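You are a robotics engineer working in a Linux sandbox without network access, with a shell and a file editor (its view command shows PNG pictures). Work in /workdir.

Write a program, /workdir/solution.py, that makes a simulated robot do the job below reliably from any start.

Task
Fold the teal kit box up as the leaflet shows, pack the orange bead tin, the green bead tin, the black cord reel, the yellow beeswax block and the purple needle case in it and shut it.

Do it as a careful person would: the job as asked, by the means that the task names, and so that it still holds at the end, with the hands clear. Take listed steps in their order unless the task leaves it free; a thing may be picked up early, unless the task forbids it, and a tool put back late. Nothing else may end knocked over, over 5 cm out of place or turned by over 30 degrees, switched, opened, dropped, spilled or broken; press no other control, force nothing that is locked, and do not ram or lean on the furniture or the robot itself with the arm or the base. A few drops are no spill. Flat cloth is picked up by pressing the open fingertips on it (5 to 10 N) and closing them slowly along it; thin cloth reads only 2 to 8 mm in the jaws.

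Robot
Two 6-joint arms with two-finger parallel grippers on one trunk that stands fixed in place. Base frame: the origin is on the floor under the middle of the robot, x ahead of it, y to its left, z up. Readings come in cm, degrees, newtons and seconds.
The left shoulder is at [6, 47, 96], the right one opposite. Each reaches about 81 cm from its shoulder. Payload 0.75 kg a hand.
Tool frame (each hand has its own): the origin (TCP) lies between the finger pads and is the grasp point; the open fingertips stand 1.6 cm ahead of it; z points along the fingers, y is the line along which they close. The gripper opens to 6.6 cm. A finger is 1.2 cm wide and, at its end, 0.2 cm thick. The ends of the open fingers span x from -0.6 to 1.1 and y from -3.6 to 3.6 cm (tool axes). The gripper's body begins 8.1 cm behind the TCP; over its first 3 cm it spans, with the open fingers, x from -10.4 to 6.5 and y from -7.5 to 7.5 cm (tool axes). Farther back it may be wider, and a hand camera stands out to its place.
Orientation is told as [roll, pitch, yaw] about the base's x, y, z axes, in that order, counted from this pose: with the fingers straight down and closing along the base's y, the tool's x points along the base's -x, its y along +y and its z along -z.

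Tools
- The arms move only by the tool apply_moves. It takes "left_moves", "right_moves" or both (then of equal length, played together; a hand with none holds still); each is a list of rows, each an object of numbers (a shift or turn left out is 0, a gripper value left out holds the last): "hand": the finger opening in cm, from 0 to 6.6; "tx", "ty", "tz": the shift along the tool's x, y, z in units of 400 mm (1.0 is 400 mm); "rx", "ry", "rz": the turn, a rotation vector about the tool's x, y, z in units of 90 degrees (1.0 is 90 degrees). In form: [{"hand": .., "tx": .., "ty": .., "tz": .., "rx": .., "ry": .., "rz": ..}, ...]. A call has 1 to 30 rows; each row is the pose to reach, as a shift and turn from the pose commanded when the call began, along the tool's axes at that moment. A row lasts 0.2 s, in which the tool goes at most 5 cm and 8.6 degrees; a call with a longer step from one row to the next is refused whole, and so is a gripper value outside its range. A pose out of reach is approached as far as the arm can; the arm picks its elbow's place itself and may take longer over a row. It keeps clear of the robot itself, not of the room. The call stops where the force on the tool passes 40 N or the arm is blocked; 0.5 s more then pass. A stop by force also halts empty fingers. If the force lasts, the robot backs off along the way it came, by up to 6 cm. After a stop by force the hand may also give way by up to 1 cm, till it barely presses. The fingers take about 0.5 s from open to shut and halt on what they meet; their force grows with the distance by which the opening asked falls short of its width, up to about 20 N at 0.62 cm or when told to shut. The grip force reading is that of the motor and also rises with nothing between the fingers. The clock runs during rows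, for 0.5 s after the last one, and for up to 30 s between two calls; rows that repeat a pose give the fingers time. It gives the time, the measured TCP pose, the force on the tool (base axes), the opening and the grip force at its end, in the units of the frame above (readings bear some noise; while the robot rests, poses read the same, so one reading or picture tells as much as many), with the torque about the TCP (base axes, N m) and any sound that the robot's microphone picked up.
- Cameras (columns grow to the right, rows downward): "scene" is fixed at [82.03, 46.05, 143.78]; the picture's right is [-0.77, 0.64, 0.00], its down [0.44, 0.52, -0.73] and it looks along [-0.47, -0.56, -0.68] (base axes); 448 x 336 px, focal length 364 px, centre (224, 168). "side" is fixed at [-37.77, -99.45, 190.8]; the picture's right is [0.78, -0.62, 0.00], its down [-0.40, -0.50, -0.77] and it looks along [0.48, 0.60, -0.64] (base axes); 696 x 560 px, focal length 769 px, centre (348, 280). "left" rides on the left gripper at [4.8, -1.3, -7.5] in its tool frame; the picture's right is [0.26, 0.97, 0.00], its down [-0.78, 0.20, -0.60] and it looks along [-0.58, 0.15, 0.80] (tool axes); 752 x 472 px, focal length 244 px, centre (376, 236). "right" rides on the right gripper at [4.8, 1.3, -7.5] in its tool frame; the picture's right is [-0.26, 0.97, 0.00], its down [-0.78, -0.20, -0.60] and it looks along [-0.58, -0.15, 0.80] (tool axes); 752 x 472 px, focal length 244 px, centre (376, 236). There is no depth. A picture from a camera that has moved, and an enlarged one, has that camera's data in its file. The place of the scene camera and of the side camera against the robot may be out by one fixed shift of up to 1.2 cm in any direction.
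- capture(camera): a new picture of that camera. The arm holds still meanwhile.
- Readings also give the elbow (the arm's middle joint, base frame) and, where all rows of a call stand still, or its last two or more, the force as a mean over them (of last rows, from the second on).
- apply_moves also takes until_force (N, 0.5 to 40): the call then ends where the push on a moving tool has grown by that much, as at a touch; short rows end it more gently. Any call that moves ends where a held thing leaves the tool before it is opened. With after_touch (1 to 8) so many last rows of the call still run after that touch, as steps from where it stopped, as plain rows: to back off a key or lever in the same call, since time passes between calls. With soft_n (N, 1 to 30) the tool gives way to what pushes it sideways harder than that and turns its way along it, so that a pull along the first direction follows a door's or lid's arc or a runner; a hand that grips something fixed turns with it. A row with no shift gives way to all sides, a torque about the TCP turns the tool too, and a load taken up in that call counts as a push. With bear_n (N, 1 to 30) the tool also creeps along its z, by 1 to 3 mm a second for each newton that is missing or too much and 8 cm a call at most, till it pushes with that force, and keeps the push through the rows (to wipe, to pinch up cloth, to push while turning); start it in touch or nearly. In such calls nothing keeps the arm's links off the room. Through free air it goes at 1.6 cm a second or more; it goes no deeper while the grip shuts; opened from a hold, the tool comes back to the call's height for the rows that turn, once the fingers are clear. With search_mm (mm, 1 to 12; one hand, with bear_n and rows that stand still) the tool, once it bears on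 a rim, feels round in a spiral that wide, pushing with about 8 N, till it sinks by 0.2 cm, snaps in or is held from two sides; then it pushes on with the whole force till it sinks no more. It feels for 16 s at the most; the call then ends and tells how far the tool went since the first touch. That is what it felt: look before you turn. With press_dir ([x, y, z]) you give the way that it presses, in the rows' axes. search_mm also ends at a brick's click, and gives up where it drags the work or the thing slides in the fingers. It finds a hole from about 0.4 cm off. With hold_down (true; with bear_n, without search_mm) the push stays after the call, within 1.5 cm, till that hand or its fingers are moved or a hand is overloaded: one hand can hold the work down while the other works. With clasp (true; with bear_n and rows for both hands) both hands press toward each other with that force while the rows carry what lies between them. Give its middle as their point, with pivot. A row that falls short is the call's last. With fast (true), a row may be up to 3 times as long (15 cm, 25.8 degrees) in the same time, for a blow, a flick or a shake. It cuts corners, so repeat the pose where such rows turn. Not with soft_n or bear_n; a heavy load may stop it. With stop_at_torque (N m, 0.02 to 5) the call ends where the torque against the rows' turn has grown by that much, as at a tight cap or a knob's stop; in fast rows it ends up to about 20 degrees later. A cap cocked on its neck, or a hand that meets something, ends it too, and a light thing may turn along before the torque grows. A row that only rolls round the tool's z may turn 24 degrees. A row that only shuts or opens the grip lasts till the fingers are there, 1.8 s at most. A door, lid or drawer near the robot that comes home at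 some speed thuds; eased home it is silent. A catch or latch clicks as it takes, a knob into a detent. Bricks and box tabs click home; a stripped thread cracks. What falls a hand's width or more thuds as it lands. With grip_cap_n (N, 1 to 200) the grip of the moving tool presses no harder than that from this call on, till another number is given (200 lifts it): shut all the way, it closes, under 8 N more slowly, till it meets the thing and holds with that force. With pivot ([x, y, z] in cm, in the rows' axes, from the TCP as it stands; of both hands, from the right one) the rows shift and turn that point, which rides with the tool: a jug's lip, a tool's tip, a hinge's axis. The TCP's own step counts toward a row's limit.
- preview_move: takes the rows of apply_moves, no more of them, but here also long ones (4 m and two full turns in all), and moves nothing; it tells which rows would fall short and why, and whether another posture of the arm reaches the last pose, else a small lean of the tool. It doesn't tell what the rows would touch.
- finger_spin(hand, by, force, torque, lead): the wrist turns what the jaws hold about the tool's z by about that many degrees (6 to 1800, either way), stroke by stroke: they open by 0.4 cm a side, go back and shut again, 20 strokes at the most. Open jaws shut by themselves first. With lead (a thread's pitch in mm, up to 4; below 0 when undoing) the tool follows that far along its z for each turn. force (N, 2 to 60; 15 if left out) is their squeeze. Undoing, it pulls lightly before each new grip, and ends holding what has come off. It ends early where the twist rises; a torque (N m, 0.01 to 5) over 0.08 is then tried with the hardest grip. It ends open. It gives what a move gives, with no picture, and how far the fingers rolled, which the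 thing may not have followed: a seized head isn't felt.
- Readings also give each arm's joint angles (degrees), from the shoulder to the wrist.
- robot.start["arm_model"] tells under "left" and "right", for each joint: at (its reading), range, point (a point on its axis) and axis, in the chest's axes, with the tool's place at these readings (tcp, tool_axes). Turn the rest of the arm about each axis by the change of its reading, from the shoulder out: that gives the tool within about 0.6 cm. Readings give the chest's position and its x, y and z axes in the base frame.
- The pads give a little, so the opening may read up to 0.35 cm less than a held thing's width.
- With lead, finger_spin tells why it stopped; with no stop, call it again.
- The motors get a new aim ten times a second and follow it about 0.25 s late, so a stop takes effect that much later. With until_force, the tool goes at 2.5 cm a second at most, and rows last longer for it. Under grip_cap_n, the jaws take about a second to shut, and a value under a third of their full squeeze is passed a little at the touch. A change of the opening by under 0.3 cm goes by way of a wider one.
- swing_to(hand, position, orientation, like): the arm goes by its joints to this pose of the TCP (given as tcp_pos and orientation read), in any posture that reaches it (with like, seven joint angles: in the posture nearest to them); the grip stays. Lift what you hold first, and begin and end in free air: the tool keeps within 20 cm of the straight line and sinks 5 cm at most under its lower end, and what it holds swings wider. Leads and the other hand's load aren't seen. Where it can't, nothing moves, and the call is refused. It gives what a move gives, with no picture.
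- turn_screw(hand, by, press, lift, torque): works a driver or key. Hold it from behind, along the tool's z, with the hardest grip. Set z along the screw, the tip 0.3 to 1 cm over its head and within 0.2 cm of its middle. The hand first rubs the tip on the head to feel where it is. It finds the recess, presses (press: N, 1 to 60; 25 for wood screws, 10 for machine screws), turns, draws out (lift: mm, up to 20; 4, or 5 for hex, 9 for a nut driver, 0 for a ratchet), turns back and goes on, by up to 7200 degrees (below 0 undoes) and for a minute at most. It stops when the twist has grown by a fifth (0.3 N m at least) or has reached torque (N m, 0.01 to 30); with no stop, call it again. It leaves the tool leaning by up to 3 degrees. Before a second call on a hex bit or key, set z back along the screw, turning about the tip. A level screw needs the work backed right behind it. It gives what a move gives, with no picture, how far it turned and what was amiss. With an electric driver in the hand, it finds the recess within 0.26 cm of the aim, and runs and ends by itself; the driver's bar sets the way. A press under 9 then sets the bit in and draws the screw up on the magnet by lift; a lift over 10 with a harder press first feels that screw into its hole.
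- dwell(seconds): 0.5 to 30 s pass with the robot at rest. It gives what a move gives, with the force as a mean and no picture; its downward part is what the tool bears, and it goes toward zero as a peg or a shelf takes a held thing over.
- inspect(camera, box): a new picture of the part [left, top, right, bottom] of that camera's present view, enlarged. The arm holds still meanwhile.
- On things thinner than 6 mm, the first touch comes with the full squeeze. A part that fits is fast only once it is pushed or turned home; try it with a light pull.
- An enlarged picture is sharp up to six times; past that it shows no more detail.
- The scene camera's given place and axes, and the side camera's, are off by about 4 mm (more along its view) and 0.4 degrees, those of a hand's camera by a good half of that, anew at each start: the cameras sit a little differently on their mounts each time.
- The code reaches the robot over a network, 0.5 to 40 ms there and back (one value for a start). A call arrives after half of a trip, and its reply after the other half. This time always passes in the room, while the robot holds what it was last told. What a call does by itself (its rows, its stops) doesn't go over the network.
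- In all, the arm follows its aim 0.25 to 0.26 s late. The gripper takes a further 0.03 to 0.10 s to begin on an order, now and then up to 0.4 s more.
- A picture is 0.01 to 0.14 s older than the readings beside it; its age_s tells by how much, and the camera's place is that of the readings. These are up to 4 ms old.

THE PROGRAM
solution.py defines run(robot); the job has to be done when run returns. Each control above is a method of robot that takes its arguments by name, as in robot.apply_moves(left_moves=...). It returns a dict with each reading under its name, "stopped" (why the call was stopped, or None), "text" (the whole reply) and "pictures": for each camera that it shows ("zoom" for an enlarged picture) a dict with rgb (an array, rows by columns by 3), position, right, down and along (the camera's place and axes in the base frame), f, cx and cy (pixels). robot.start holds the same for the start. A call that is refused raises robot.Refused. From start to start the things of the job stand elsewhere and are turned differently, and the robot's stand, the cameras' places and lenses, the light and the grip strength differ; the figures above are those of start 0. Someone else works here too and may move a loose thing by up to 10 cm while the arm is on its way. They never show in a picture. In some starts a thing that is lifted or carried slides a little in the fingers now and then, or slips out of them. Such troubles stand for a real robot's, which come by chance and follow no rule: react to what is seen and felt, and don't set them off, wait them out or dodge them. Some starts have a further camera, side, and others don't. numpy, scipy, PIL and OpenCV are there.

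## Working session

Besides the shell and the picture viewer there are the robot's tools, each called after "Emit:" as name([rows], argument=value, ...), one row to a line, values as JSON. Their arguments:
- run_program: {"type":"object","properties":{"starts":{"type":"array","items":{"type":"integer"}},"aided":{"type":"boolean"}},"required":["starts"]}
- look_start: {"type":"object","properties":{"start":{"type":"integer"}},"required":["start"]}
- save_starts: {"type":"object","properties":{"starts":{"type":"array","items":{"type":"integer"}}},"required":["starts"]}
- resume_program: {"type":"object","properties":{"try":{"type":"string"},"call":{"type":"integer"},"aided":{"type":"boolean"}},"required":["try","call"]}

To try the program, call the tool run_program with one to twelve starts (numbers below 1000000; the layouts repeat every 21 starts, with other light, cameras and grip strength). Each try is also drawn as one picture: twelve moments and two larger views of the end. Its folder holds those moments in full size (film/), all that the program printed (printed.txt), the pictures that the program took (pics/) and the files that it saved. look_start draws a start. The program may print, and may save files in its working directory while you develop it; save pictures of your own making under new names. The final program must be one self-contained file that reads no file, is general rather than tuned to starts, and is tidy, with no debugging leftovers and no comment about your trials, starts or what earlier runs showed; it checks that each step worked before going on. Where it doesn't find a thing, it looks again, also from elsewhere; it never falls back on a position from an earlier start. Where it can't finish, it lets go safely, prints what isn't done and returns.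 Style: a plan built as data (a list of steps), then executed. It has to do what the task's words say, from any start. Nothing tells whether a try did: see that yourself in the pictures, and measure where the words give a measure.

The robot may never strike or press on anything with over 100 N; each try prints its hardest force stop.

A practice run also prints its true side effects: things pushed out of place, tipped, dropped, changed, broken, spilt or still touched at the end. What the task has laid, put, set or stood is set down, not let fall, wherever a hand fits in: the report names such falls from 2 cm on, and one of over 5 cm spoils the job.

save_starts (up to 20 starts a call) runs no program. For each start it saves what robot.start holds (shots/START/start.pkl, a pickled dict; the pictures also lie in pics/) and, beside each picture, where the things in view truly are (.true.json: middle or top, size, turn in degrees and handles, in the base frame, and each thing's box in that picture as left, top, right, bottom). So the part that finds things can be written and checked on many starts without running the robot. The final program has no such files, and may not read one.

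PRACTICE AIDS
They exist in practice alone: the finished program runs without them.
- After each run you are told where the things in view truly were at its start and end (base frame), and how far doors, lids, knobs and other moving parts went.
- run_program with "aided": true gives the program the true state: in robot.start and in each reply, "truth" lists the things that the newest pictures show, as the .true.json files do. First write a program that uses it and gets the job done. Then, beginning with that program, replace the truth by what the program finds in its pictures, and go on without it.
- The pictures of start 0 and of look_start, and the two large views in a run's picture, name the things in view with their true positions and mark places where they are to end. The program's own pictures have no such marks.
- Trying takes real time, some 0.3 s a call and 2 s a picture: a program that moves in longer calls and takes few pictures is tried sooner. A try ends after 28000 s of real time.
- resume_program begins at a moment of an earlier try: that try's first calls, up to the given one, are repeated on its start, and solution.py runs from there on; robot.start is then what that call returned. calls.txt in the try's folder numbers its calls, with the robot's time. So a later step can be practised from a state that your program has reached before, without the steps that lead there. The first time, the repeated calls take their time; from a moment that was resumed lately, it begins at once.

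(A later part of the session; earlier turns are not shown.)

Emit:
run_program(starts=[20,72,73,74,75,76,77,78,79,80,81,82])

```text
start 20: the program ran to its end; ended at 1320 s after 817 calls; force stops 5, the hardest at 55 N; side effects: none; picture: runs/106_start20/film.png
truly, at the start (base frame, cm): teal kit box middle [38.9, 31.7, 74.1], turned -92.0 degrees; orange bead tin middle [51.4, 0.1, 75.0], turned 150.0 degrees; teal kit box inside top [39.1, 31.7, 74.3], turned -92.0 degrees; green bead tin middle [32.5, 5.1, 75.0], turned 4.0 degrees; black cord reel middle [35.7, 14.1, 75.1], turned -58.0 degrees; yellow beeswax block middle [47.3, 9.9, 74.9], turned -82.0 degrees; purple needle case middle [43.5, 2.9, 74.8], turned 95.0 degrees; teal kit box left side middle [39.3, 42.5, 74.1], turned to 0.0 degrees (shut 90.0, open 0.0); teal kit box left front ear middle [30.5, 42.8, 74.1], turned to -0.0 degrees (shut 90.0, open 0.0); teal kit box left back ear middle [47.8, 42.1, 74.1], turned to 0.0 degrees (shut 90.0, open 0.0); teal kit box front wall middle [30.3, 32.0, 74.1], turned to -0.0 degrees (shut 90.0, open 0.0); teal kit box wall top middle [27.8, 32.1, 74.1], turned to -0.0 degrees (shut 90.0, open 0.0); teal kit box back wall middle [47.5, 31.4, 74.1], turned to -0.0 degrees (shut 90.0, open 0.0); teal kit box inner wall middle [25.4, 32.1, 74.1], turned to -0.0 degrees (shut 90.0, open 0.0); teal kit box left lid wing middle [56.1, 40.9, 74.1], turned to 0.0 degrees (shut 90.0, open 0.0); teal kit box lid middle [55.5, 31.1, 74.1], turned to -0.0 degrees (shut 90.0, open 0.0)
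truly, at the end (base frame, cm): teal kit box middle [34.3, 15.4, 74.2], turned 1.0 degrees; orange bead tin middle [29.9, 14.5, 75.3], turned 104.0 degrees; teal kit box inside top [34.3, 15.6, 74.3], turned 1.0 degrees; green bead tin middle [38.3, 14.8, 75.3], turned 10.0 degrees; black cord reel middle [33.4, 14.5, 75.4], turned -39.0 degrees; yellow beeswax block middle [30.2, 11.3, 75.2], turned 1.0 degrees; purple needle case middle [37.2, 12.0, 75.2], turned 172.0 degrees; teal kit box lid middle [34.3, 16.5, 80.1], turned to 78.8 degrees (shut 90.0, open 0.0); teal kit box back wall middle [34.2, 22.0, 76.3], turned to 85.3 degrees (shut 90.0, open 0.0); teal kit box left lid wing middle [26.3, 15.7, 78.6], turned to 96.1 degrees (shut 90.0, open 0.0); teal kit box left back ear middle [28.0, 21.4, 76.3], turned to 89.2 degrees (shut 90.0, open 0.0); teal kit box lid flap middle [34.4, 10.3, 80.0], turned to 88.0 degrees (shut 90.0, open 0.0); teal kit box right lid wing middle [42.3, 15.9, 78.6], turned to 99.4 degrees (shut 90.0, open 0.0); teal kit box right back ear middle [40.5, 21.6, 76.3], turned to 89.2 degrees (shut 90.0, open 0.0); teal kit box wall top middle [34.4, 9.3, 78.4], turned to 95.3 degrees (shut 90.0, open 0.0); teal kit box left side middle [25.7, 15.3, 76.3], turned to 89.8 degrees (shut 90.0, open 0.0)
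truly, parts that move: teal kit box left side turns from 90 (shut) to 0 (open) degrees: 0 at the start, 0 to 139.6 on the way, 89.8 at the end; teal kit box left front ear turns from 90 (shut) to 0 (open) degrees: -0 at the start, -11.8 to 142 on the way, 89.5 at the end; teal kit box left back ear turns from 90 (shut) to 0 (open) degrees: 0 at the start, -11.8 to 172 on the way, 89.2 at the end; teal kit box front wall turns from 90 (shut) to 0 (open) degrees: -0 at the start, -0.2 to 94.9 on the way, 89.3 at the end; teal kit box wall top turns from 90 (shut) to 0 (open) degrees: -0 at the start, -0 to 121.7 on the way, 95.3 at the end; teal kit box back wall turns from 90 (shut) to 0 (open) degrees: -0 at the start, -0.3 to 85.5 on the way, 85.3 at the end; teal kit box inner wall turns from 90 (shut) to 0 (open) degrees: -0 at the start, -4.7 to 107.6 on the way, 83.7 at the end; teal kit box left lid wing turns from 90 (shut) to 0 (open) degrees: 0 at the start, 0 to 172 on the way, 96.1 at the end
 17 degrees; inner wall at -1 degrees.
Worked on the wall top; wall top at 32 degrees; inner wall at 5 degrees.
Worked on the wall top; wall top at 62 degrees; inner wall at 8 degrees.
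Worked on the front wall; front wall at 29 degrees.
Worked on the inner wall; front wall at 90 degrees; wall top at 83 degrees; inner wall at 96 degrees; left side at 90 degrees; right side at 90 degrees; left front ear at 90 degrees; right front ear at 90 degrees.
Worked on the left back ear; left back ear at 103 degrees.
Worked on the right back ear; right back ear at 105 degrees.
Worked on the left wing; left wing at 29 degrees.
Worked on the left wing; left wing at 68 degrees.
Worked on the left wing; left wing at 96 degrees.
Worked on the right wing; right wing at 36 degrees.
Worked on the right wing; right wing at 68 degrees.
Worked on the right wing; right wing at 100 degrees.
Worked on the flap; flap at 30 degrees.
Worked on the flap; flap at 67 degrees.
Worked on the back wall; back wall at 40 degrees; lid at -0 degrees.
Worked on the yellow beeswax block.
Worked on the purple needle case.
Worked on the orange bead tin.
Worked on the green bead tin.
Worked on the black cord reel.
Broke off work on the lid: the flap's edge is caught on a finger.
Worked on the lid; back wall at 44 degrees; lid at 1 degrees; flap at 66 degrees.
Broke off work on the lid: stopped in row 4 (left hand): the force on the tool passed its limit at 42 N (the readings are from after the stop); the commanded pose is now the measured one.
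Worked on the lid; back wall at 84 degrees; lid at 79 degrees; flap at 75 degrees.
Broke off work on the lid: stopped in row 2 (left hand): the force on the tool passed its limit at 49 N (the readings are from after the stop); the commanded pose is now the measured one.
Worked on the lid; back wall at 84 degrees; lid at 79 degrees; flap at 128 degrees.
Broke off work on the lid: stopped in row 2 (left hand): the force on the tool passed its limit at 48 N (the readings are from after the stop); the commanded pose is now the measured one.
Worked on the lid; back wall at 85 degrees; lid at 79 degrees; flap at 127 degrees.
Broke off work on the lid: stopped in row 2 (left hand): the force on the tool passed its limit at 55 N (the readings are from after the stop); the commanded pose is now the measured one.
Worked on the lid; back wall at 84 degrees; lid at 79 degrees; flap at 126 degrees.
Stopped, because the lid doesn't stay as it should. Not done: shut the lid.

start 72: the program ran to its end; ended at 1291 s after 741 calls; force stops 1, the hardest at 48 N; side effects: none; picture: runs/106_start72/film.png
truly, at the start (base frame, cm): teal kit box middle [37.9, 7.4, 74.1], turned -82.0 degrees; orange bead tin middle [39.0, -19.6, 75.0], turned 92.0 degrees; teal kit box inside top [38.1, 7.4, 74.3], turned -82.0 degrees; green bead tin middle [28.4, -14.0, 75.0], turned 93.0 degrees; black cord reel middle [47.0, -20.6, 75.1], turned -157.0 degrees; yellow beeswax block middle [52.5, -11.2, 74.9], turned -32.0 degrees; purple needle case middle [38.1, -11.8, 74.8], turned -72.0 degrees; teal kit box front wall middle [29.4, 6.2, 74.1], turned to -0.0 degrees (shut 90.0, open 0.0); teal kit box wall top middle [27.0, 5.8, 74.1], turned to -0.0 degrees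 (shut 90.0, open 0.0); teal kit box right front ear middle [30.7, -4.5, 74.1], turned to -0.0 degrees (shut 90.0, open 0.0); teal kit box inner wall middle [24.5, 5.5, 74.1], turned to 0.0 degrees (shut 90.0, open 0.0); teal kit box right side middle [39.4, -3.4, 74.1], turned to 0.0 degrees (shut 90.0, open 0.0); teal kit box back wall middle [46.4, 8.5, 74.1], turned to -0.0 degrees (shut 90.0, open 0.0); teal kit box left side middle [36.4, 18.1, 74.1], turned to 0.0 degrees (shut 90.0, open 0.0); teal kit box left front ear middle [27.7, 16.8, 74.1], turned to -0.0 degrees (shut 90.0, open 0.0); teal kit box right back ear middle [47.8, -2.2, 74.1], turned to 0.0 degrees (shut 90.0, open 0.0)
truly, at the end (base frame, cm): teal kit box middle [33.8, 13.7, 74.1], turned -2.0 degrees; orange bead tin middle [29.5, 14.6, 75.3], turned 84.0 degrees; teal kit box inside top [33.8, 13.9, 74.3], turned -2.0 degrees; green bead tin middle [38.1, 16.0, 75.3], turned 105.0 degrees; black cord reel middle [33.3, 16.5, 75.4], turned -166.0 degrees; yellow beeswax block middle [30.0, 11.2, 75.2], turned -1.0 degrees; purple needle case middle [37.3, 11.6, 75.1], turned 178.0 degrees; teal kit box lid middle [33.9, 14.4, 78.1], turned to 95.7 degrees (shut 90.0, open 0.0); teal kit box wall top middle [33.6, 7.6, 78.4], turned to 94.4 degrees (shut 90.0, open 0.0); teal kit box left lid wing middle [25.9, 14.5, 76.5], turned to 99.0 degrees (shut 90.0, open 0.0); teal kit box left side middle [25.2, 14.0, 76.3], turned to 89.8 degrees (shut 90.0, open 0.0); teal kit box inner wall middle [33.6, 8.0, 76.3], turned to 84.6 degrees (shut 90.0, open 0.0); teal kit box left front ear middle [27.7, 7.9, 76.3], turned to 89.5 degrees (shut 90.0, open 0.0); teal kit box lid flap middle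 [33.6, 8.5, 76.1], turned to 83.8 degrees (shut 90.0, open 0.0); teal kit box front wall middle [33.6, 7.3, 76.3], turned to 89.4 degrees (shut 90.0, open 0.0); teal kit box left back ear middle [27.8, 20.0, 76.3], turned to 90.8 degrees (shut 90.0, open 0.0)
truly, parts that move: teal kit box front wall turns from 90 (shut) to 0 (open) degrees: -0 at the start, -2.5 to 93.6 on the way, 89.4 at the end; teal kit box wall top turns from 90 (shut) to 0 (open) degrees: -0 at the start, -0.1 to 116.2 on the way, 94.4 at the end; teal kit box right front ear turns from 90 (shut) to 0 (open) degrees: -0 at the start, -6 to 141.8 on the way, 89.6 at the end; teal kit box inner wall turns from 90 (shut) to 0 (open) degrees: 0 at the start, -4.2 to 108.9 on the way, 84.6 at the end; teal kit box right side turns from 90 (shut) to 0 (open) degrees: 0 at the start, 0 to 137.3 on the way, 91 at the end; teal kit box back wall turns from 90 (shut) to 0 (open) degrees: -0 at the start, -0.4 to 87.5 on the way, 87.5 at the end; teal kit box left side turns from 90 (shut) to 0 (open) degrees: 0 at the start, 0 to 144.7 on the way, 89.8 at the end; teal kit box left front ear turns from 90 (shut) to 0 (open) degrees: -0 at the start, -24.1 to 142.7 on the way, 89.5 at the end
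Worked on the left side; left side at 27 degrees.
Worked on the left side; left side at 68 degrees.
Worked on the left side; left side at 82 degrees.
Worked on the right side; right side at 27 degrees.
Worked on the right side; right side at 68 degrees.
Worked on the right side; right side at 77 degrees.
Worked on the right side; right side at 79 degrees.
Worked on the left front ear; left front ear at 77 degrees.
Worked on the right front ear; right front ear at 77 degrees.
Worked on the left back ear; left back ear at 78 degrees.
Worked on the right back ear; right back ear at 80 degrees.
Worked on the wall top; wall top at 8 degrees; inner wall at 3 degrees.
Worked on the wall top; wall top at 26 degrees; inner wall at 0 degrees.
Worked on the wall top; wall top at 62 degrees; inner wall at 5 degrees.
Worked on the front wall; front wall at 28 degrees.
Worked on the inner wall; front wall at 90 degrees; wall top at 83 degrees; inner wall at 96 degrees; left side at 90 degrees; right side at 90 degrees; left front ear at 90 degrees; right front ear at 90 degrees.
Worked on the left back ear; left back ear at 103 degrees.
Worked on the right back ear; right back ear at 104 degrees.
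Worked on the left wing; left wing at 29 degrees.
Worked on the left wing; left wing at 67 degrees.
Worked on the left wing; left wing at 100 degrees.
Broke off work on the right wing: stopped in row 2 (left hand): the force on the tool passed its limit at 48 N (the readings are from after the stop); the commanded pose is now the measured one.
Worked on the right wing; right wing at 7 degrees.
Worked on the right wing; right wing at 42 degrees.
Worked on the right wing; right wing at 68 degrees.
Worked on the right wing; right wing at 99 degrees.
Worked on the flap; flap at -2 degrees.
Worked on the flap; flap at 31 degrees.
Worked on the flap; flap at 68 degrees.
Worked on the back wall; back wall at 40 degrees; lid at 2 degrees.
Worked on the yellow beeswax block.
Worked on the yellow beeswax block.
Worked on the purple needle case.
Worked on the orange bead tin.
Worked on the green bead tin.
Worked on the black cord reel.
Worked on the black cord reel.
Worked on the lid; back wall at 87 degrees; lid at 91 degrees; flap at 63 degrees.

start 73: the program ran to its end; ended at 1326 s after 777 calls; force stops 1, the hardest at 50 N; side effects: none; picture: runs/106_start73/film.png
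truly, at the start (base frame, cm): teal kit box middle [42.7, 25.4, 74.1], turned -87.0 degrees; orange bead tin middle [45.3, -0.4, 75.0], turned 97.0 degrees; teal kit box inside top [42.9, 25.4, 74.3], turned -87.0 degrees; green bead tin middle [40.0, 7.4, 75.0], turned -156.0 degrees; black cord reel middle [32.9, 2.1, 75.1], turned 39.0 degrees; yellow beeswax block middle [53.3, 5.7, 74.9], turned 90.0 degrees; purple needle case middle [60.7, 4.2, 74.8], turned 29.0 degrees; teal kit box front wall middle [34.2, 25.0, 74.1], turned to -0.0 degrees (shut 90.0, open 0.0); teal kit box wall top middle [31.7, 24.9, 74.1], turned to -0.0 degrees (shut 90.0, open 0.0); teal kit box inner wall middle [29.2, 24.7, 74.1], turned to 0.0 degrees (shut 90.0, open 0.0); teal kit box right front ear middle [34.5, 14.2, 74.1], turned to -0.0 degrees (shut 90.0, open 0.0); teal kit box right side middle [43.3, 14.6, 74.1], turned to 0.0 degrees (shut 90.0, open 0.0); teal kit box left front ear middle [33.4, 35.8, 74.1], turned to -0.0 degrees (shut 90.0, open 0.0); teal kit box left side middle [42.2, 36.2, 74.1], turned to 0.0 degrees (shut 90.0, open 0.0); teal kit box back wall middle [51.3, 25.9, 74.1], turned to -0.0 degrees (shut 90.0, open 0.0); teal kit box right back ear middle [51.8, 15.1, 74.1], turned to 0.0 degrees (shut 90.0, open 0.0)
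truly, at the end (base frame, cm): teal kit box middle [34.0, 16.0, 74.1], turned -1.0 degrees; orange bead tin middle [29.4, 19.3, 75.3], turned 90.0 degrees; teal kit box inside top [34.0, 16.2, 74.3], turned -1.0 degrees; green bead tin middle [38.2, 18.4, 75.3], turned -115.0 degrees; black cord reel middle [33.7, 18.7, 75.4], turned 118.0 degrees; yellow beeswax block middle [30.3, 14.2, 75.2], turned -2.0 degrees; purple needle case middle [36.5, 14.4, 75.1], turned -1.0 degrees; teal kit box right back ear middle [40.3, 22.0, 76.3], turned to 91.7 degrees (shut 90.0, open 0.0); teal kit box right lid wing middle [42.0, 16.4, 76.6], turned to 96.4 degrees (shut 90.0, open 0.0); teal kit box back wall middle [34.1, 22.6, 76.3], turned to 87.5 degrees (shut 90.0, open 0.0); teal kit box right side middle [42.7, 15.9, 76.3], turned to 89.8 degrees (shut 90.0, open 0.0); teal kit box lid middle [34.0, 16.7, 78.1], turned to 95.4 degrees (shut 90.0, open 0.0); teal kit box left back ear middle [27.9, 22.1, 76.3], turned to 91.9 degrees (shut 90.0, open 0.0); teal kit box right front ear middle [39.9, 9.9, 76.3], turned to 89.5 degrees (shut 90.0, open 0.0); teal kit box wall top middle [33.9, 9.9, 78.5], turned to 90.6 degrees (shut 90.0, open 0.0); teal kit box lid flap middle [33.9, 10.8, 76.1], turned to 84.2 degrees (shut 90.0, open 0.0)
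truly, parts that move: teal kit box front wall turns from 90 (shut) to 0 (open) degrees: -0 at the start, -0.3 to 93.6 on the way, 89.3 at the end; teal kit box wall top turns from 90 (shut) to 0 (open) degrees: -0 at the start, -0.1 to 116.3 on the way, 90.6 at the end; teal kit box inner wall turns from 90 (shut) to 0 (open) degrees: 0 at the start, -3.8 to 127.2 on the way, 88.5 at the end; teal kit box right front ear turns from 90 (shut) to 0 (open) degrees: -0 at the start, -16.1 to 138.7 on the way, 89.5 at the end; teal kit box right side turns from 90 (shut) to 0 (open) degrees: 0 at the start, 0 to 141.3 on the way, 89.8 at the end; teal kit box left front ear turns from 90 (shut) to 0 (open) degrees: -0 at the start, -20.1 to 143 on the way, 89.5 at the end; teal kit box left side turns from 90 (shut) to 0 (open) degrees: 0 at the start, 0 to 143.3 on the way, 89.8 at the end; teal kit box back wall turns from 90 (shut) to 0 (open) degrees: -0 at the start, -0.4 to 87.5 on the way, 87.5 at the end
Worked on the left side; left side at 29 degrees.
Worked on the left side; left side at 69 degrees.
Worked on the left side; left side at 82 degrees.
Worked on the right side; right side at 26 degrees.
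Worked on the right side; right side at 68 degrees.
Worked on the right side; right side at 78 degrees.
Worked on the right side; right side at 81 degrees.
Worked on the left front ear; left front ear at 80 degrees.
Worked on the right front ear; right front ear at 76 degrees.
Worked on the left back ear; left back ear at 76 degrees.
Worked on the right back ear; right back ear at 75 degrees.
Worked on the wall top; wall top at 17 degrees; inner wall at -2 degrees.
Worked on the wall top; wall top at 31 degrees; inner wall at 1 degrees.
Worked on the wall top; wall top at 59 degrees; inner wall at 6 degrees.
Worked on the front wall; front wall at 29 degrees.
Worked on the inner wall; front wall at 90 degrees; wall top at 83 degrees; inner wall at 96 degrees; left side at 90 degrees; right side at 90 degrees; left front ear at 90 degrees; right front ear at 90 degrees.
Worked on the left back ear; left back ear at 103 degrees.
Worked on the right back ear; right back ear at 103 degrees.
Worked on the left wing; left wing at 38 degrees.
Worked on the left wing; left wing at 67 degrees.
Worked on the left wing; left wing at 99 degrees.
Worked on the right wing; right wing at 56 degrees.
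Worked on the right wing; right wing at 97 degrees.
Broke off work on the flap: stopped in row 2 (left hand): the force on the tool passed its limit at 50 N (the readings are from after the stop); the commanded pose is now the measured one.
Worked on the flap; flap at 3 degrees.
Worked on the flap; flap at 39 degrees.
Worked on the flap; flap at 67 degrees.
Worked on the back wall; back wall at 38 degrees; lid at 1 degrees.
Worked on the yellow beeswax block.
Worked on the purple needle case.
Worked on the purple needle case.
Worked on the orange bead tin.
Worked on the green bead tin.
Worked on the black cord reel.
Worked on the lid; back wall at 88 degrees; lid at 108 degrees; flap at 86 degrees.

start 74: the program ran to its end; ended at 1317 s after 796 calls; force stops 1, the hardest at 40 N; side effects: none; picture: runs/106_start74/film.png
truly, at the start (base frame, cm): teal kit box middle [45.7, 22.5, 74.1], turned 6.0 degrees; orange bead tin middle [30.6, -7.9, 75.0], turned -104.0 degrees; teal kit box inside top [45.6, 22.7, 74.3], turned 6.0 degrees; green bead tin middle [29.3, 6.1, 75.0], turned -148.0 degrees; black cord reel middle [38.2, -1.7, 75.1], turned 82.0 degrees; yellow beeswax block middle [44.9, 1.8, 74.9], turned -121.0 degrees; purple needle case middle [52.4, -5.2, 74.8], turned -125.0 degrees; teal kit box left side middle [34.9, 21.4, 74.1], turned to 0.0 degrees (shut 90.0, open 0.0); teal kit box left front ear middle [35.9, 12.7, 74.1], turned to -0.0 degrees (shut 90.0, open 0.0); teal kit box left back ear middle [34.0, 29.9, 74.1], turned to 0.0 degrees (shut 90.0, open 0.0); teal kit box front wall middle [46.6, 14.0, 74.1], turned to -0.0 degrees (shut 90.0, open 0.0); teal kit box back wall middle [44.7, 31.1,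 74.1], turned to -0.0 degrees (shut 90.0, open 0.0); teal kit box wall top middle [46.8, 11.5, 74.1], turned to 0.0 degrees (shut 90.0, open 0.0); teal kit box inner wall middle [47.1, 9.1, 74.1], turned to 0.0 degrees (shut 90.0, open 0.0); teal kit box left lid wing middle [34.1, 38.3, 74.1], turned to 0.0 degrees (shut 90.0, open 0.0); teal kit box lid middle [43.9, 39.1, 74.1], turned to 0.0 degrees (shut 90.0, open 0.0)
truly, at the end (base frame, cm): teal kit box middle [33.4, 14.0, 74.2], turned -9.0 degrees; orange bead tin middle [29.2, 17.0, 75.3], turned -119.0 degrees; teal kit box inside top [33.4, 14.2, 74.3], turned -9.0 degrees; green bead tin middle [38.1, 15.2, 75.3], turned -71.0 degrees; black cord reel middle [33.6, 16.7, 75.4], turned 23.0 degrees; yellow beeswax block middle [29.5, 12.8, 75.2], turned 170.0 degrees; purple needle case middle [35.7, 11.7, 75.2], turned -10.0 degrees; teal kit box right back ear middle [40.4, 18.9, 76.2], turned to 93.2 degrees (shut 90.0, open 0.0); teal kit box back wall middle [34.4, 20.5, 76.3], turned to 87.6 degrees (shut 90.0, open 0.0); teal kit box right lid wing middle [41.3, 13.2, 76.5], turned to 99.1 degrees (shut 90.0, open 0.0); teal kit box right side middle [41.8, 12.7, 76.3], turned to 91.6 degrees (shut 90.0, open 0.0); teal kit box lid middle [33.5, 14.7, 78.1], turned to 95.6 degrees (shut 90.0, open 0.0); teal kit box left back ear middle [28.2, 20.9, 76.3], turned to 92.3 degrees (shut 90.0, open 0.0); teal kit box wall top middle [32.4, 8.0, 78.4], turned to 95.2 degrees (shut 90.0, open 0.0); teal kit box right front ear middle [38.2, 7.1, 76.2], turned to 89.6 degrees (shut 90.0, open 0.0); teal kit box lid flap middle [32.5, 8.8, 76.1], turned to 84.0 degrees (shut 90.0, open 0.0)
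truly, parts that move: teal kit box left side turns from 90 (shut) to 0 (open) degrees: 0 at the start, 0 to 149 on the way, 89.9 at the end; teal kit box left front ear turns from 90 (shut) to 0 (open) degrees: -0 at the start, -38.6 to 140.2 on the way, 89.5 at the end; teal kit box left back ear turns from 90 (shut) to 0 (open) degrees: 0 at the start, -38.7 to 172 on the way, 92.3 at the end; teal kit box front wall turns from 90 (shut) to 0 (open) degrees: -0 at the start, -0.1 to 91.5 on the way, 89.3 at the end; teal kit box back wall turns from 90 (shut) to 0 (open) degrees: -0 at the start, -0.3 to 87.6 on the way, 87.6 at the end; teal kit box wall top turns from 90 (shut) to 0 (open) degrees: 0 at the start, -0.1 to 124.9 on the way, 95.2 at the end; teal kit box inner wall turns from 90 (shut) to 0 (open) degrees: 0 at the start, -5.5 to 107.8 on the way, 83.8 at the end; teal kit box left lid wing turns from 90 (shut) to 0 (open) degrees: 0 at the start, 0 to 172 on the way, 97.2 at the end
Worked on the left side; left side at 24 degrees.
Worked on the left side; left side at 68 degrees.
Worked on the left side; left side at 86 degrees.
Worked on the right side; right side at 31 degrees.
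Worked on the right side; right side at 68 degrees.
Worked on the right side; right side at 76 degrees.
Worked on the right side; right side at 76 degrees.
Worked on the right side; right side at 91 degrees.
Worked on the left front ear; left front ear at 77 degrees.
Worked on the right front ear; right front ear at 77 degrees.
Worked on the left back ear; left back ear at 75 degrees.
Worked on the right back ear; right back ear at 80 degrees.
Worked on the wall top; wall top at 14 degrees; inner wall at 1 degrees.
Worked on the wall top; wall top at 33 degrees; inner wall at 4 degrees.
Worked on the wall top; wall top at 64 degrees; inner wall at 10 degrees.
Worked on the front wall; front wall at 37 degrees.
Broke off work on the inner wall: stopped in row 2 (left hand): the force on the tool passed its limit at 40 N (the readings are from after the stop); the commanded pose is now the measured one.
Worked on the inner wall; front wall at 51 degrees; wall top at 49 degrees; inner wall at 25 degrees; left side at 68 degrees; right side at 75 degrees; left front ear at 78 degrees; right front ear at 78 degrees.
Worked on the inner wall; front wall at 90 degrees; wall top at 83 degrees; inner wall at 96 degrees; left side at 90 degrees; right side at 90 degrees; left front ear at 90 degrees; right front ear at 90 degrees.
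Worked on the left back ear; left back ear at 103 degrees.
Worked on the right back ear; right back ear at 105 degrees.
Worked on the left wing; left wing at 42 degrees.
Worked on the left wing; left wing at 69 degrees.
Worked on the left wing; left wing at 97 degrees.
Worked on the right wing; right wing at 44 degrees.
Worked on the right wing; right wing at 68 degrees.
Worked on the right wing; right wing at 99 degrees.
Worked on the flap; flap at 40 degrees.
Worked on the flap; flap at 69 degrees.
Worked on the back wall; back wall at 39 degrees; lid at 2 degrees.
Worked on the yellow beeswax block.
Worked on the purple needle case.
Worked on the purple needle case.
Worked on the orange bead tin.
Worked on the green bead tin.
Worked on the black cord reel.
Worked on the lid; back wall at 88 degrees; lid at 91 degrees; flap at 61 degrees.

start 75: the program ran to its end; ended at 1395 s after 792 calls; force stops 0; side effects: none; picture: runs/106_start75/film.png
truly, at the start (base frame, cm): teal kit box middle [44.4, 23.1, 74.1], turned 78.0 degrees; orange bead tin middle [27.3, 3.9, 75.0], turned 88.0 degrees; teal kit box inside top [44.2, 23.1, 74.3], turned 78.0 degrees; green bead tin middle [54.0, 1.7, 75.0], turned 72.0 degrees; black cord reel middle [38.1, -5.1, 75.1], turned -12.0 degrees; yellow beeswax block middle [51.2, -4.5, 74.9], turned -84.0 degrees; purple needle case middle [37.9, 1.9, 74.8], turned 83.0 degrees; teal kit box left back ear middle [33.7, 14.4, 74.1], turned to 0.0 degrees (shut 90.0, open 0.0); teal kit box left lid wing middle [25.7, 17.2, 74.1], turned to 0.0 degrees (shut 90.0, open 0.0); teal kit box left side middle [42.0, 12.5, 74.1], turned to 0.0 degrees (shut 90.0, open 0.0); teal kit box back wall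 middle [36.0, 24.9, 74.1], turned to -0.0 degrees (shut 90.0, open 0.0); teal kit box lid middle [28.1, 26.7, 74.1], turned to -0.0 degrees (shut 90.0, open 0.0); teal kit box right back ear middle [38.4, 35.5, 74.1], turned to 0.0 degrees (shut 90.0, open 0.0); teal kit box left front ear middle [50.6, 10.7, 74.1], turned to -0.0 degrees (shut 90.0, open 0.0); teal kit box right lid wing middle [29.9, 36.3, 74.1], turned to 0.0 degrees (shut 90.0, open 0.0); teal kit box lid flap middle [20.7, 28.3, 74.1], turned to -0.0 degrees (shut 90.0, open 0.0)
truly, at the end (base frame, cm): teal kit box middle [38.3, 8.8, 74.1], turned -18.0 degrees; orange bead tin middle [23.0, 11.6, 75.0], turned 90.0 degrees; teal kit box inside top [38.4, 8.9, 74.3], turned -18.0 degrees; green bead tin middle [43.1, 10.2, 75.3], turned 12.0 degrees; black cord reel middle [38.7, 11.3, 75.4], turned 73.0 degrees; yellow beeswax block middle [33.4, 8.5, 75.2], turned -21.0 degrees; purple needle case middle [40.2, 5.7, 75.1], turned 162.0 degrees; teal kit box lid flap middle [44.2, 26.4, 86.2], turned to 53.9 degrees (shut 90.0, open 0.0); teal kit box right lid wing middle [50.1, 19.0, 82.1], turned to 98.4 degrees (shut 90.0, open 0.0); teal kit box left lid wing middle [35.0, 24.0, 82.1], turned to 98.9 degrees (shut 90.0, open 0.0); teal kit box lid middle [42.8, 22.3, 80.7], turned to 0.0 degrees (shut 90.0, open 0.0); teal kit box wall top middle [36.4, 3.0, 78.5], turned to 85.2 degrees (shut 90.0, open 0.0); teal kit box left back ear middle [34.1, 16.0, 76.3], turned to 102.9 degrees (shut 90.0, open 0.0); teal kit box right back ear middle [46.0, 12.1, 76.2], turned to 101.6 degrees (shut 90.0, open 0.0); teal kit box back wall middle [40.9, 16.4, 75.5], turned to 39.9 degrees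 (shut 90.0, open 0.0); teal kit box right side middle [46.5, 6.0, 76.3], turned to 91.4 degrees (shut 90.0, open 0.0)
truly, parts that move: teal kit box left back ear turns from 90 (shut) to 0 (open) degrees: 0 at the start, -32.9 to 172 on the way, 102.9 at the end; teal kit box left lid wing turns from 90 (shut) to 0 (open) degrees: 0 at the start, 0 to 172 on the way, 98.9 at the end; teal kit box left side turns from 90 (shut) to 0 (open) degrees: 0 at the start, 0 to 148.1 on the way, 88.8 at the end; teal kit box back wall turns from 90 (shut) to 0 (open) degrees: -0 at the start, -0.2 to 41.1 on the way, 39.9 at the end; teal kit box lid turns from 90 (shut) to 0 (open) degrees: -0 at the start, -0.3 to 9 on the way, 0 at the end; teal kit box right back ear turns from 90 (shut) to 0 (open) degrees: 0 at the start, -24.8 to 172 on the way, 101.6 at the end; teal kit box left front ear turns from 90 (shut) to 0 (open) degrees: -0 at the start, -33 to 138.1 on the way, 89.5 at the end; teal kit box right lid wing turns from 90 (shut) to 0 (open) degrees: 0 at the start, 0 to 172 on the way, 98.4 at the end
nt ear at 76 degrees.
Worked on the left back ear; left back ear at 77 degrees.
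Worked on the right back ear; right back ear at 79 degrees.
Worked on the wall top; wall top at 1 degrees; inner wall at 1 degrees.
Worked on the wall top; wall top at 15 degrees; inner wall at 2 degrees.
Worked on the wall top; wall top at 28 degrees; inner wall at 5 degrees.
Worked on the wall top; wall top at 62 degrees; inner wall at 6 degrees.
Broke off work on the front wall: the orange bead tin isn't in the hand.
Worked on the front wall; front wall at 0 degrees.
Worked on the front wall; front wall at 30 degrees.
Worked on the inner wall; front wall at 90 degrees; wall top at 83 degrees; inner wall at 96 degrees; left side at 90 degrees; right side at 90 degrees; left front ear at 90 degrees; right front ear at 90 degrees.
Worked on the right back ear; right back ear at 104 degrees.
Worked on the left wing; left wing at 34 degrees.
Worked on the left wing; left wing at 69 degrees.
Worked on the left wing; left wing at 99 degrees.
Worked on the right wing; right wing at 35 degrees.
Worked on the right wing; right wing at 69 degrees.
Worked on the right wing; right wing at 99 degrees.
Worked on the flap; flap at 34 degrees.
Worked on the flap; flap at 68 degrees.
Worked on the left back ear; left back ear at 104 degrees.
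Worked on the back wall; back wall at 40 degrees; lid at 2 degrees.
Worked on the yellow beeswax block.
Worked on the purple needle case.
Broke off work on the orange bead tin: no hand can take the orange bead tin.
Worked on the orange bead tin.
Broke off work on the orange bead tin: no hand can take the orange bead tin.
Worked on the orange bead tin.
Broke off work on the orange bead tin: no hand can take the orange bead tin.
Worked on the orange bead tin.
Worked on the green bead tin.
Worked on the black cord reel.
Broke off work on the orange bead tin: no hand can take the orange bead tin.
Worked on the orange bead tin.
Broke off work on the orange bead tin: no hand can take the orange bead tin.
Worked on the orange bead tin.
Broke off work on the orange bead tin: no hand can take the orange bead tin.
Worked on the orange bead tin.
Broke off work on the orange bead tin: no hand can take the orange bead tin.
Worked on the orange bead tin.
Broke off work on the orange bead tin: no hand can take the orange bead tin.
Worked on the orange bead tin.
Stopped, because the orange bead tin doesn't stay as it should. Not done: pack the five things; shut the lid.

start 76: the program ran to its end; ended at 1369 s after 835 calls; force stops 1, the hardest at 40 N; side effects: none; picture: runs/106_start76/film.png
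truly, at the start (base frame, cm): teal kit box middle [29.0, 26.6, 74.1], turned -111.0 degrees; orange bead tin middle [30.7, 2.8, 75.0], turned -114.0 degrees; teal kit box inside top [29.1, 26.5, 74.3], turned -111.0 degrees; green bead tin middle [37.9, 1.5, 75.0], turned 101.0 degrees; black cord reel middle [54.2, 1.9, 75.1], turned 154.0 degrees; yellow beeswax block middle [34.4, -5.0, 74.9], turned -125.0 degrees; purple needle case middle [26.8, 8.4, 74.8], turned -6.0 degrees; teal kit box back wall middle [37.0, 23.5, 74.1], turned to -0.0 degrees (shut 90.0, open 0.0); teal kit box left back ear middle [40.8, 33.6, 74.1], turned to 0.0 degrees (shut 90.0, open 0.0); teal kit box left side middle [32.9, 36.7, 74.1], turned to 0.0 degrees (shut 90.0, open 0.0); teal kit box lid middle [44.5, 20.6, 74.1], turned to -0.0 degrees (shut 90.0, open 0.0); teal kit box left lid wing middle [48.3, 29.7, 74.1], turned to 0.0 degrees (shut 90.0, open 0.0); teal kit box right back ear middle [33.1, 13.4, 74.1], turned to 0.0 degrees (shut 90.0, open 0.0); teal kit box right side middle [25.1, 16.5, 74.1], turned to 0.0 degrees (shut 90.0, open 0.0); teal kit box front wall middle [21.0, 29.6, 74.1], turned to -0.0 degrees (shut 90.0, open 0.0); teal kit box right lid wing middle [41.3, 11.4, 74.1], turned to 0.0 degrees (shut 90.0, open 0.0)
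truly, at the end (base frame, cm): teal kit box middle [42.5, 14.7, 74.2], turned -20.0 degrees; orange bead tin middle [39.1, 18.7, 75.3], turned -114.0 degrees; teal kit box inside top [42.6, 14.8, 74.3], turned -20.0 degrees; green bead tin middle [47.5, 15.2, 75.3], turned 150.0 degrees; black cord reel middle [42.9, 17.0, 75.4], turned -132.0 degrees; yellow beeswax block middle [38.7, 14.0, 75.2], turned 160.0 degrees; purple needle case middle [44.4, 11.7, 75.2], turned -20.0 degrees; teal kit box wall top middle [40.5, 8.9, 78.4], turned to 95.1 degrees (shut 90.0, open 0.0); teal kit box lid middle [42.8, 15.3, 78.1], turned to 95.7 degrees (shut 90.0, open 0.0); teal kit box inner wall middle [40.6, 9.3, 76.3], turned to 83.9 degrees (shut 90.0, open 0.0); teal kit box front wall middle [40.4, 8.6, 76.3], turned to 89.3 degrees (shut 90.0, open 0.0); teal kit box lid flap middle [40.8, 9.7, 76.1], turned to 83.8 degrees (shut 90.0, open 0.0); teal kit box left front ear middle [34.9, 10.9, 76.3], turned to 89.5 degrees (shut 90.0, open 0.0); teal kit box left lid wing middle [35.2, 17.8, 76.5], turned to 99.1 degrees (shut 90.0, open 0.0); teal kit box right front ear middle [46.0, 7.0, 76.2], turned to 89.6 degrees (shut 90.0, open 0.0); teal kit box left side middle [34.4, 17.6, 76.3], turned to 89.8 degrees (shut 90.0, open 0.0)
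truly, parts that move: teal kit box back wall turns from 90 (shut) to 0 (open) degrees: -0 at the start, -0.6 to 87.4 on the way, 87.4 at the end; teal kit box left back ear turns from 90 (shut) to 0 (open) degrees: 0 at the start, -27.9 to 156.6 on the way, 90.7 at the end; teal kit box left side turns from 90 (shut) to 0 (open) degrees: 0 at the start, 0 to 146.7 on the way, 89.8 at the end; teal kit box lid turns from 90 (shut) to 0 (open) degrees: -0 at the start, -0.9 to 95.7 on the way, 95.7 at the end; teal kit box left lid wing turns from 90 (shut) to 0 (open) degrees: 0 at the start, 0 to 172 on the way, 99.1 at the end; teal kit box right back ear turns from 90 (shut) to 0 (open) degrees: 0 at the start, -30.3 to 172 on the way, 91.8 at the end; teal kit box right side turns from 90 (shut) to 0 (open) degrees: 0 at the start, 0 to 147.2 on the way, 91.7 at the end; teal kit box front wall turns from 90 (shut) to 0 (open) degrees: -0 at the start, -0.2 to 93.1 on the way, 89.3 at the end
grees.
Worked on the left side; left side at 68 degrees.
Broke off work on the left side: stopped in row 4 (left hand): the force on the tool passed its limit at 40 N (the readings are from after the stop); the commanded pose is now the measured one.
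Worked on the left side; left side at 85 degrees.
Worked on the right side; right side at 29 degrees.
Worked on the right side; right side at 68 degrees.
Worked on the right side; right side at 84 degrees.
Worked on the left front ear; left front ear at 78 degrees.
Worked on the right front ear; right front ear at 74 degrees.
Worked on the left back ear; left back ear at 77 degrees.
Worked on the right back ear; right back ear at 76 degrees.
Worked on the wall top; wall top at -2 degrees; inner wall at 4 degrees.
Worked on the wall top; wall top at -2 degrees; inner wall at 3 degrees.
Worked on the wall top; wall top at 4 degrees; inner wall at 5 degrees.
Worked on the wall top; wall top at 17 degrees; inner wall at 5 degrees.
Worked on the wall top; wall top at 38 degrees; inner wall at 7 degrees.
Worked on the wall top; wall top at 59 degrees; inner wall at 8 degrees.
Worked on the front wall; front wall at 33 degrees.
Broke off work on the inner wall: the inner wall doesn't come over.
Worked on the inner wall; front wall at 54 degrees; wall top at 59 degrees; inner wall at 31 degrees; left side at 85 degrees; right side at 84 degrees; left front ear at 87 degrees; right front ear at 95 degrees.
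Worked on the inner wall; front wall at 90 degrees; wall top at 83 degrees; inner wall at 96 degrees; left side at 90 degrees; right side at 90 degrees; left front ear at 90 degrees; right front ear at 90 degrees.
Worked on the right back ear; right back ear at 104 degrees.
Worked on the left wing; left wing at 39 degrees.
Worked on the left wing; left wing at 67 degrees.
Worked on the left wing; left wing at 100 degrees.
Worked on the right wing; right wing at 44 degrees.
Worked on the right wing; right wing at 68 degrees.
Worked on the right wing; right wing at 97 degrees.
Worked on the left back ear; left back ear at 94 degrees.
Worked on the flap; flap at 7 degrees.
Worked on the flap; flap at 67 degrees.
Worked on the back wall; back wall at 38 degrees; lid at 2 degrees.
Worked on the yellow beeswax block.
Worked on the purple needle case.
Worked on the orange bead tin.
Worked on the green bead tin.
Worked on the black cord reel.
Worked on the lid; back wall at 89 degrees; lid at 91 degrees; flap at 71 degrees.

start 77: the program ran to its end; ended at 1376 s after 804 calls; force stops 2, the hardest at 46 N; side effects: none; picture: runs/106_start77/film.png
truly, at the start (base frame, cm): teal kit box middle [34.4, 11.7, 74.1], turned -104.0 degrees; orange bead tin middle [36.0, -17.4, 75.0], turned -5.0 degrees; teal kit box inside top [34.6, 11.6, 74.3], turned -104.0 degrees; green bead tin middle [54.9, -18.4, 75.0], turned 14.0 degrees; black cord reel middle [27.7, -5.8, 75.1], turned -71.0 degrees; yellow beeswax block middle [27.3, -20.0, 74.9], turned 158.0 degrees; purple needle case middle [47.8, -20.7, 74.8], turned 73.0 degrees; teal kit box right side middle [31.9, 1.1, 74.1], turned to 0.0 degrees (shut 90.0, open 0.0); teal kit box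 right front ear middle [23.4, 3.2, 74.1], turned to -0.0 degrees (shut 90.0, open 0.0); teal kit box front wall middle [26.1, 13.7, 74.1], turned to -0.0 degrees (shut 90.0, open 0.0); teal kit box wall top middle [23.7, 14.3, 74.1], turned to -0.0 degrees (shut 90.0, open 0.0); teal kit box inner wall middle [21.3, 14.8, 74.1], turned to 0.0 degrees (shut 90.0, open 0.0); teal kit box right back ear middle [40.2, -0.8, 74.1], turned to 0.0 degrees (shut 90.0, open 0.0); teal kit box back wall middle [42.8, 9.6, 74.1], turned to -0.0 degrees (shut 90.0, open 0.0); teal kit box left side middle [37.0, 22.2, 74.1], turned to 0.0 degrees (shut 90.0, open 0.0); teal kit box left front ear middle [28.4, 24.2, 74.1], turned to -0.0 degrees (shut 90.0, open 0.0)
truly, at the end (base frame, cm): teal kit box middle [33.7, 15.9, 74.1], turned -2.0 degrees; orange bead tin middle [29.3, 16.8, 75.3], turned 87.0 degrees; teal kit box inside top [33.7, 16.1, 74.3], turned -2.0 degrees; green bead tin middle [38.3, 17.4, 75.3], turned 53.0 degrees; black cord reel middle [33.7, 18.3, 75.4], turned -10.0 degrees; yellow beeswax block middle [29.9, 13.4, 75.2], turned -177.0 degrees; purple needle case middle [36.8, 13.3, 75.1], turned 177.0 degrees; teal kit box right back ear middle [40.1, 21.7, 76.2], turned to 91.4 degrees (shut 90.0, open 0.0); teal kit box right lid wing middle [41.7, 16.2, 76.5], turned to 98.5 degrees (shut 90.0, open 0.0); teal kit box right side middle [42.3, 15.6, 76.3], turned to 91.2 degrees (shut 90.0, open 0.0); teal kit box back wall middle [33.9, 22.4, 76.3], turned to 87.4 degrees (shut 90.0, open 0.0); teal kit box lid middle [33.7, 16.6, 78.1], turned to 95.8 degrees (shut 90.0, open 0.0); teal kit box right front ear middle [39.3, 9.6, 76.2], turned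 to 89.6 degrees (shut 90.0, open 0.0); teal kit box wall top middle [33.5, 9.8, 78.5], turned to 90.4 degrees (shut 90.0, open 0.0); teal kit box left back ear middle [27.7, 22.2, 76.3], turned to 90.5 degrees (shut 90.0, open 0.0); teal kit box lid flap middle [33.5, 10.7, 76.1], turned to 83.8 degrees (shut 90.0, open 0.0)
truly, parts that move: teal kit box right side turns from 90 (shut) to 0 (open) degrees: 0 at the start, 0 to 147.4 on the way, 91.2 at the end; teal kit box right front ear turns from 90 (shut) to 0 (open) degrees: -0 at the start, -30.5 to 142.7 on the way, 89.6 at the end; teal kit box front wall turns from 90 (shut) to 0 (open) degrees: -0 at the start, -0.2 to 93 on the way, 89.3 at the end; teal kit box wall top turns from 90 (shut) to 0 (open) degrees: -0 at the start, -0 to 120.6 on the way, 90.4 at the end; teal kit box inner wall turns from 90 (shut) to 0 (open) degrees: 0 at the start, -4.7 to 107.9 on the way, 88.7 at the end; teal kit box right back ear turns from 90 (shut) to 0 (open) degrees: 0 at the start, -30.5 to 172 on the way, 91.4 at the end; teal kit box back wall turns from 90 (shut) to 0 (open) degrees: -0 at the start, -0.5 to 87.4 on the way, 87.4 at the end; teal kit box left side turns from 90 (shut) to 0 (open) degrees: 0 at the start, 0 to 148.2 on the way, 89.8 at the end
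orce on the tool passed its limit at 46 N (the readings are from after the stop); the commanded pose is now the measured one.
Worked on the left side; left side at -0 degrees.
Worked on the left side; left side at 33 degrees.
Worked on the left side; left side at 68 degrees.
Worked on the left side; left side at 84 degrees.
Worked on the right side; right side at 30 degrees.
Worked on the right side; right side at 68 degrees.
Worked on the right side; right side at 85 degrees.
Worked on the left front ear; left front ear at 79 degrees.
Broke off work on the right front ear: stopped in row 29 (left hand): the force on the tool passed its limit at 40 N (the readings are from after the stop); the commanded pose is now the measured one.
Worked on the right front ear; right front ear at 78 degrees.
Worked on the left back ear; left back ear at 79 degrees.
Worked on the right back ear; right back ear at 76 degrees.
Worked on the wall top; wall top at -0 degrees; inner wall at 2 degrees.
Worked on the wall top; wall top at -0 degrees; inner wall at 2 degrees.
Worked on the wall top; wall top at -2 degrees; inner wall at 2 degrees.
Worked on the wall top; wall top at 8 degrees; inner wall at 4 degrees.
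Worked on the wall top; wall top at 22 degrees; inner wall at 2 degrees.
Worked on the wall top; wall top at 33 degrees; inner wall at 7 degrees.
Worked on the wall top; wall top at 62 degrees; inner wall at 8 degrees.
Worked on the front wall; front wall at 28 degrees.
Worked on the inner wall; front wall at 90 degrees; wall top at 83 degrees; inner wall at 96 degrees; left side at 90 degrees; right side at 90 degrees; left front ear at 90 degrees; right front ear at 90 degrees.
Worked on the left back ear; left back ear at 103 degrees.
Worked on the right back ear; right back ear at 103 degrees.
Worked on the left wing; left wing at 61 degrees.
Worked on the left wing; left wing at 100 degrees.
Worked on the right wing; right wing at 42 degrees.
Worked on the right wing; right wing at 68 degrees.
Worked on the right wing; right wing at 99 degrees.
Worked on the flap; flap at 27 degrees.
Worked on the flap; flap at 68 degrees.
Worked on the back wall; back wall at 33 degrees; lid at 2 degrees.
Worked on the yellow beeswax block.
Worked on the purple needle case.
Worked on the orange bead tin.
Worked on the green bead tin.
Worked on the black cord reel.
Worked on the black cord reel.
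Worked on the lid; back wall at 88 degrees; lid at 90 degrees; flap at 63 degrees.

start 78: the program ran to its end; ended at 1271 s after 779 calls; force stops 2, the hardest at 48 N; side effects: none; picture: runs/106_start78/film.png
truly, at the start (base frame, cm): teal kit box middle [40.9, 18.7, 74.1], turned -87.0 degrees; orange bead tin middle [48.4, -0.9, 75.0], turned 73.0 degrees; teal kit box inside top [41.1, 18.7, 74.3], turned -87.0 degrees; green bead tin middle [27.9, -3.4, 75.0], turned 67.0 degrees; black cord reel middle [56.8, 4.0, 75.1], turned -36.0 degrees; yellow beeswax block middle [26.7, 5.0, 74.9], turned -111.0 degrees; purple needle case middle [45.9, -9.6, 74.8], turned 73.0 degrees; teal kit box right front ear middle [32.8, 7.4, 74.1], turned to -0.0 degrees (shut 90.0, open 0.0); teal kit box right side middle [41.6, 7.9, 74.1], turned to 0.0 degrees (shut 90.0, open 0.0); teal kit box left side middle [40.3, 29.5, 74.1], turned to 0.0 degrees (shut 90.0, open 0.0); teal kit box left back ear middle [48.8, 29.9, 74.1], turned to 0.0 degrees (shut 90.0, open 0.0); teal kit box left front ear middle [31.5, 28.9, 74.1], turned to -0.0 degrees (shut 90.0, open 0.0); teal kit box back wall middle [49.5, 19.2, 74.1], turned to -0.0 degrees (shut 90.0, open 0.0); teal kit box right back ear middle [50.1, 8.4, 74.1], turned to 0.0 degrees (shut 90.0, open 0.0); teal kit box front wall middle [32.4, 18.1, 74.1], turned to -0.0 degrees (shut 90.0, open 0.0); teal kit box wall top middle [29.9, 18.0, 74.1], turned to -0.0 degrees (shut 90.0, open 0.0)
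truly, at the end (base frame, cm): teal kit box middle [34.7, 16.2, 74.1], turned 1.0 degrees; orange bead tin middle [30.4, 18.1, 75.3], turned 45.0 degrees; teal kit box inside top [34.7, 16.4, 74.3], turned 1.0 degrees; green bead tin middle [39.0, 19.0, 75.3], turned -111.0 degrees; black cord reel middle [34.3, 18.6, 75.4], turned -10.0 degrees; yellow beeswax block middle [30.6, 14.1, 75.2], turned -3.0 degrees; purple needle case middle [37.4, 14.0, 75.1], turned -180.0 degrees; teal kit box lid middle [34.7, 16.9, 78.1], turned to 95.7 degrees (shut 90.0, open 0.0); teal kit box wall top middle [34.7, 10.1, 78.4], turned to 94.5 degrees (shut 90.0, open 0.0); teal kit box left lid wing middle [26.7, 16.7, 76.5], turned to 99.0 degrees (shut 90.0, open 0.0); teal kit box left side middle [26.0, 16.1, 76.3], turned to 89.8 degrees (shut 90.0, open 0.0); teal kit box left front ear middle [28.8, 10.1, 76.3], turned to 89.5 degrees (shut 90.0, open 0.0); teal kit box inner wall middle [34.7, 10.5, 76.3], turned to 84.5 degrees (shut 90.0, open 0.0); teal kit box lid flap middle [34.7, 10.9, 76.1], turned to 83.8 degrees (shut 90.0, open 0.0); teal kit box front wall middle [34.7, 9.8, 76.3], turned to 89.3 degrees (shut 90.0, open 0.0); teal kit box left back ear middle [28.4, 22.2, 76.3], turned to 91.0 degrees (shut 90.0, open 0.0)
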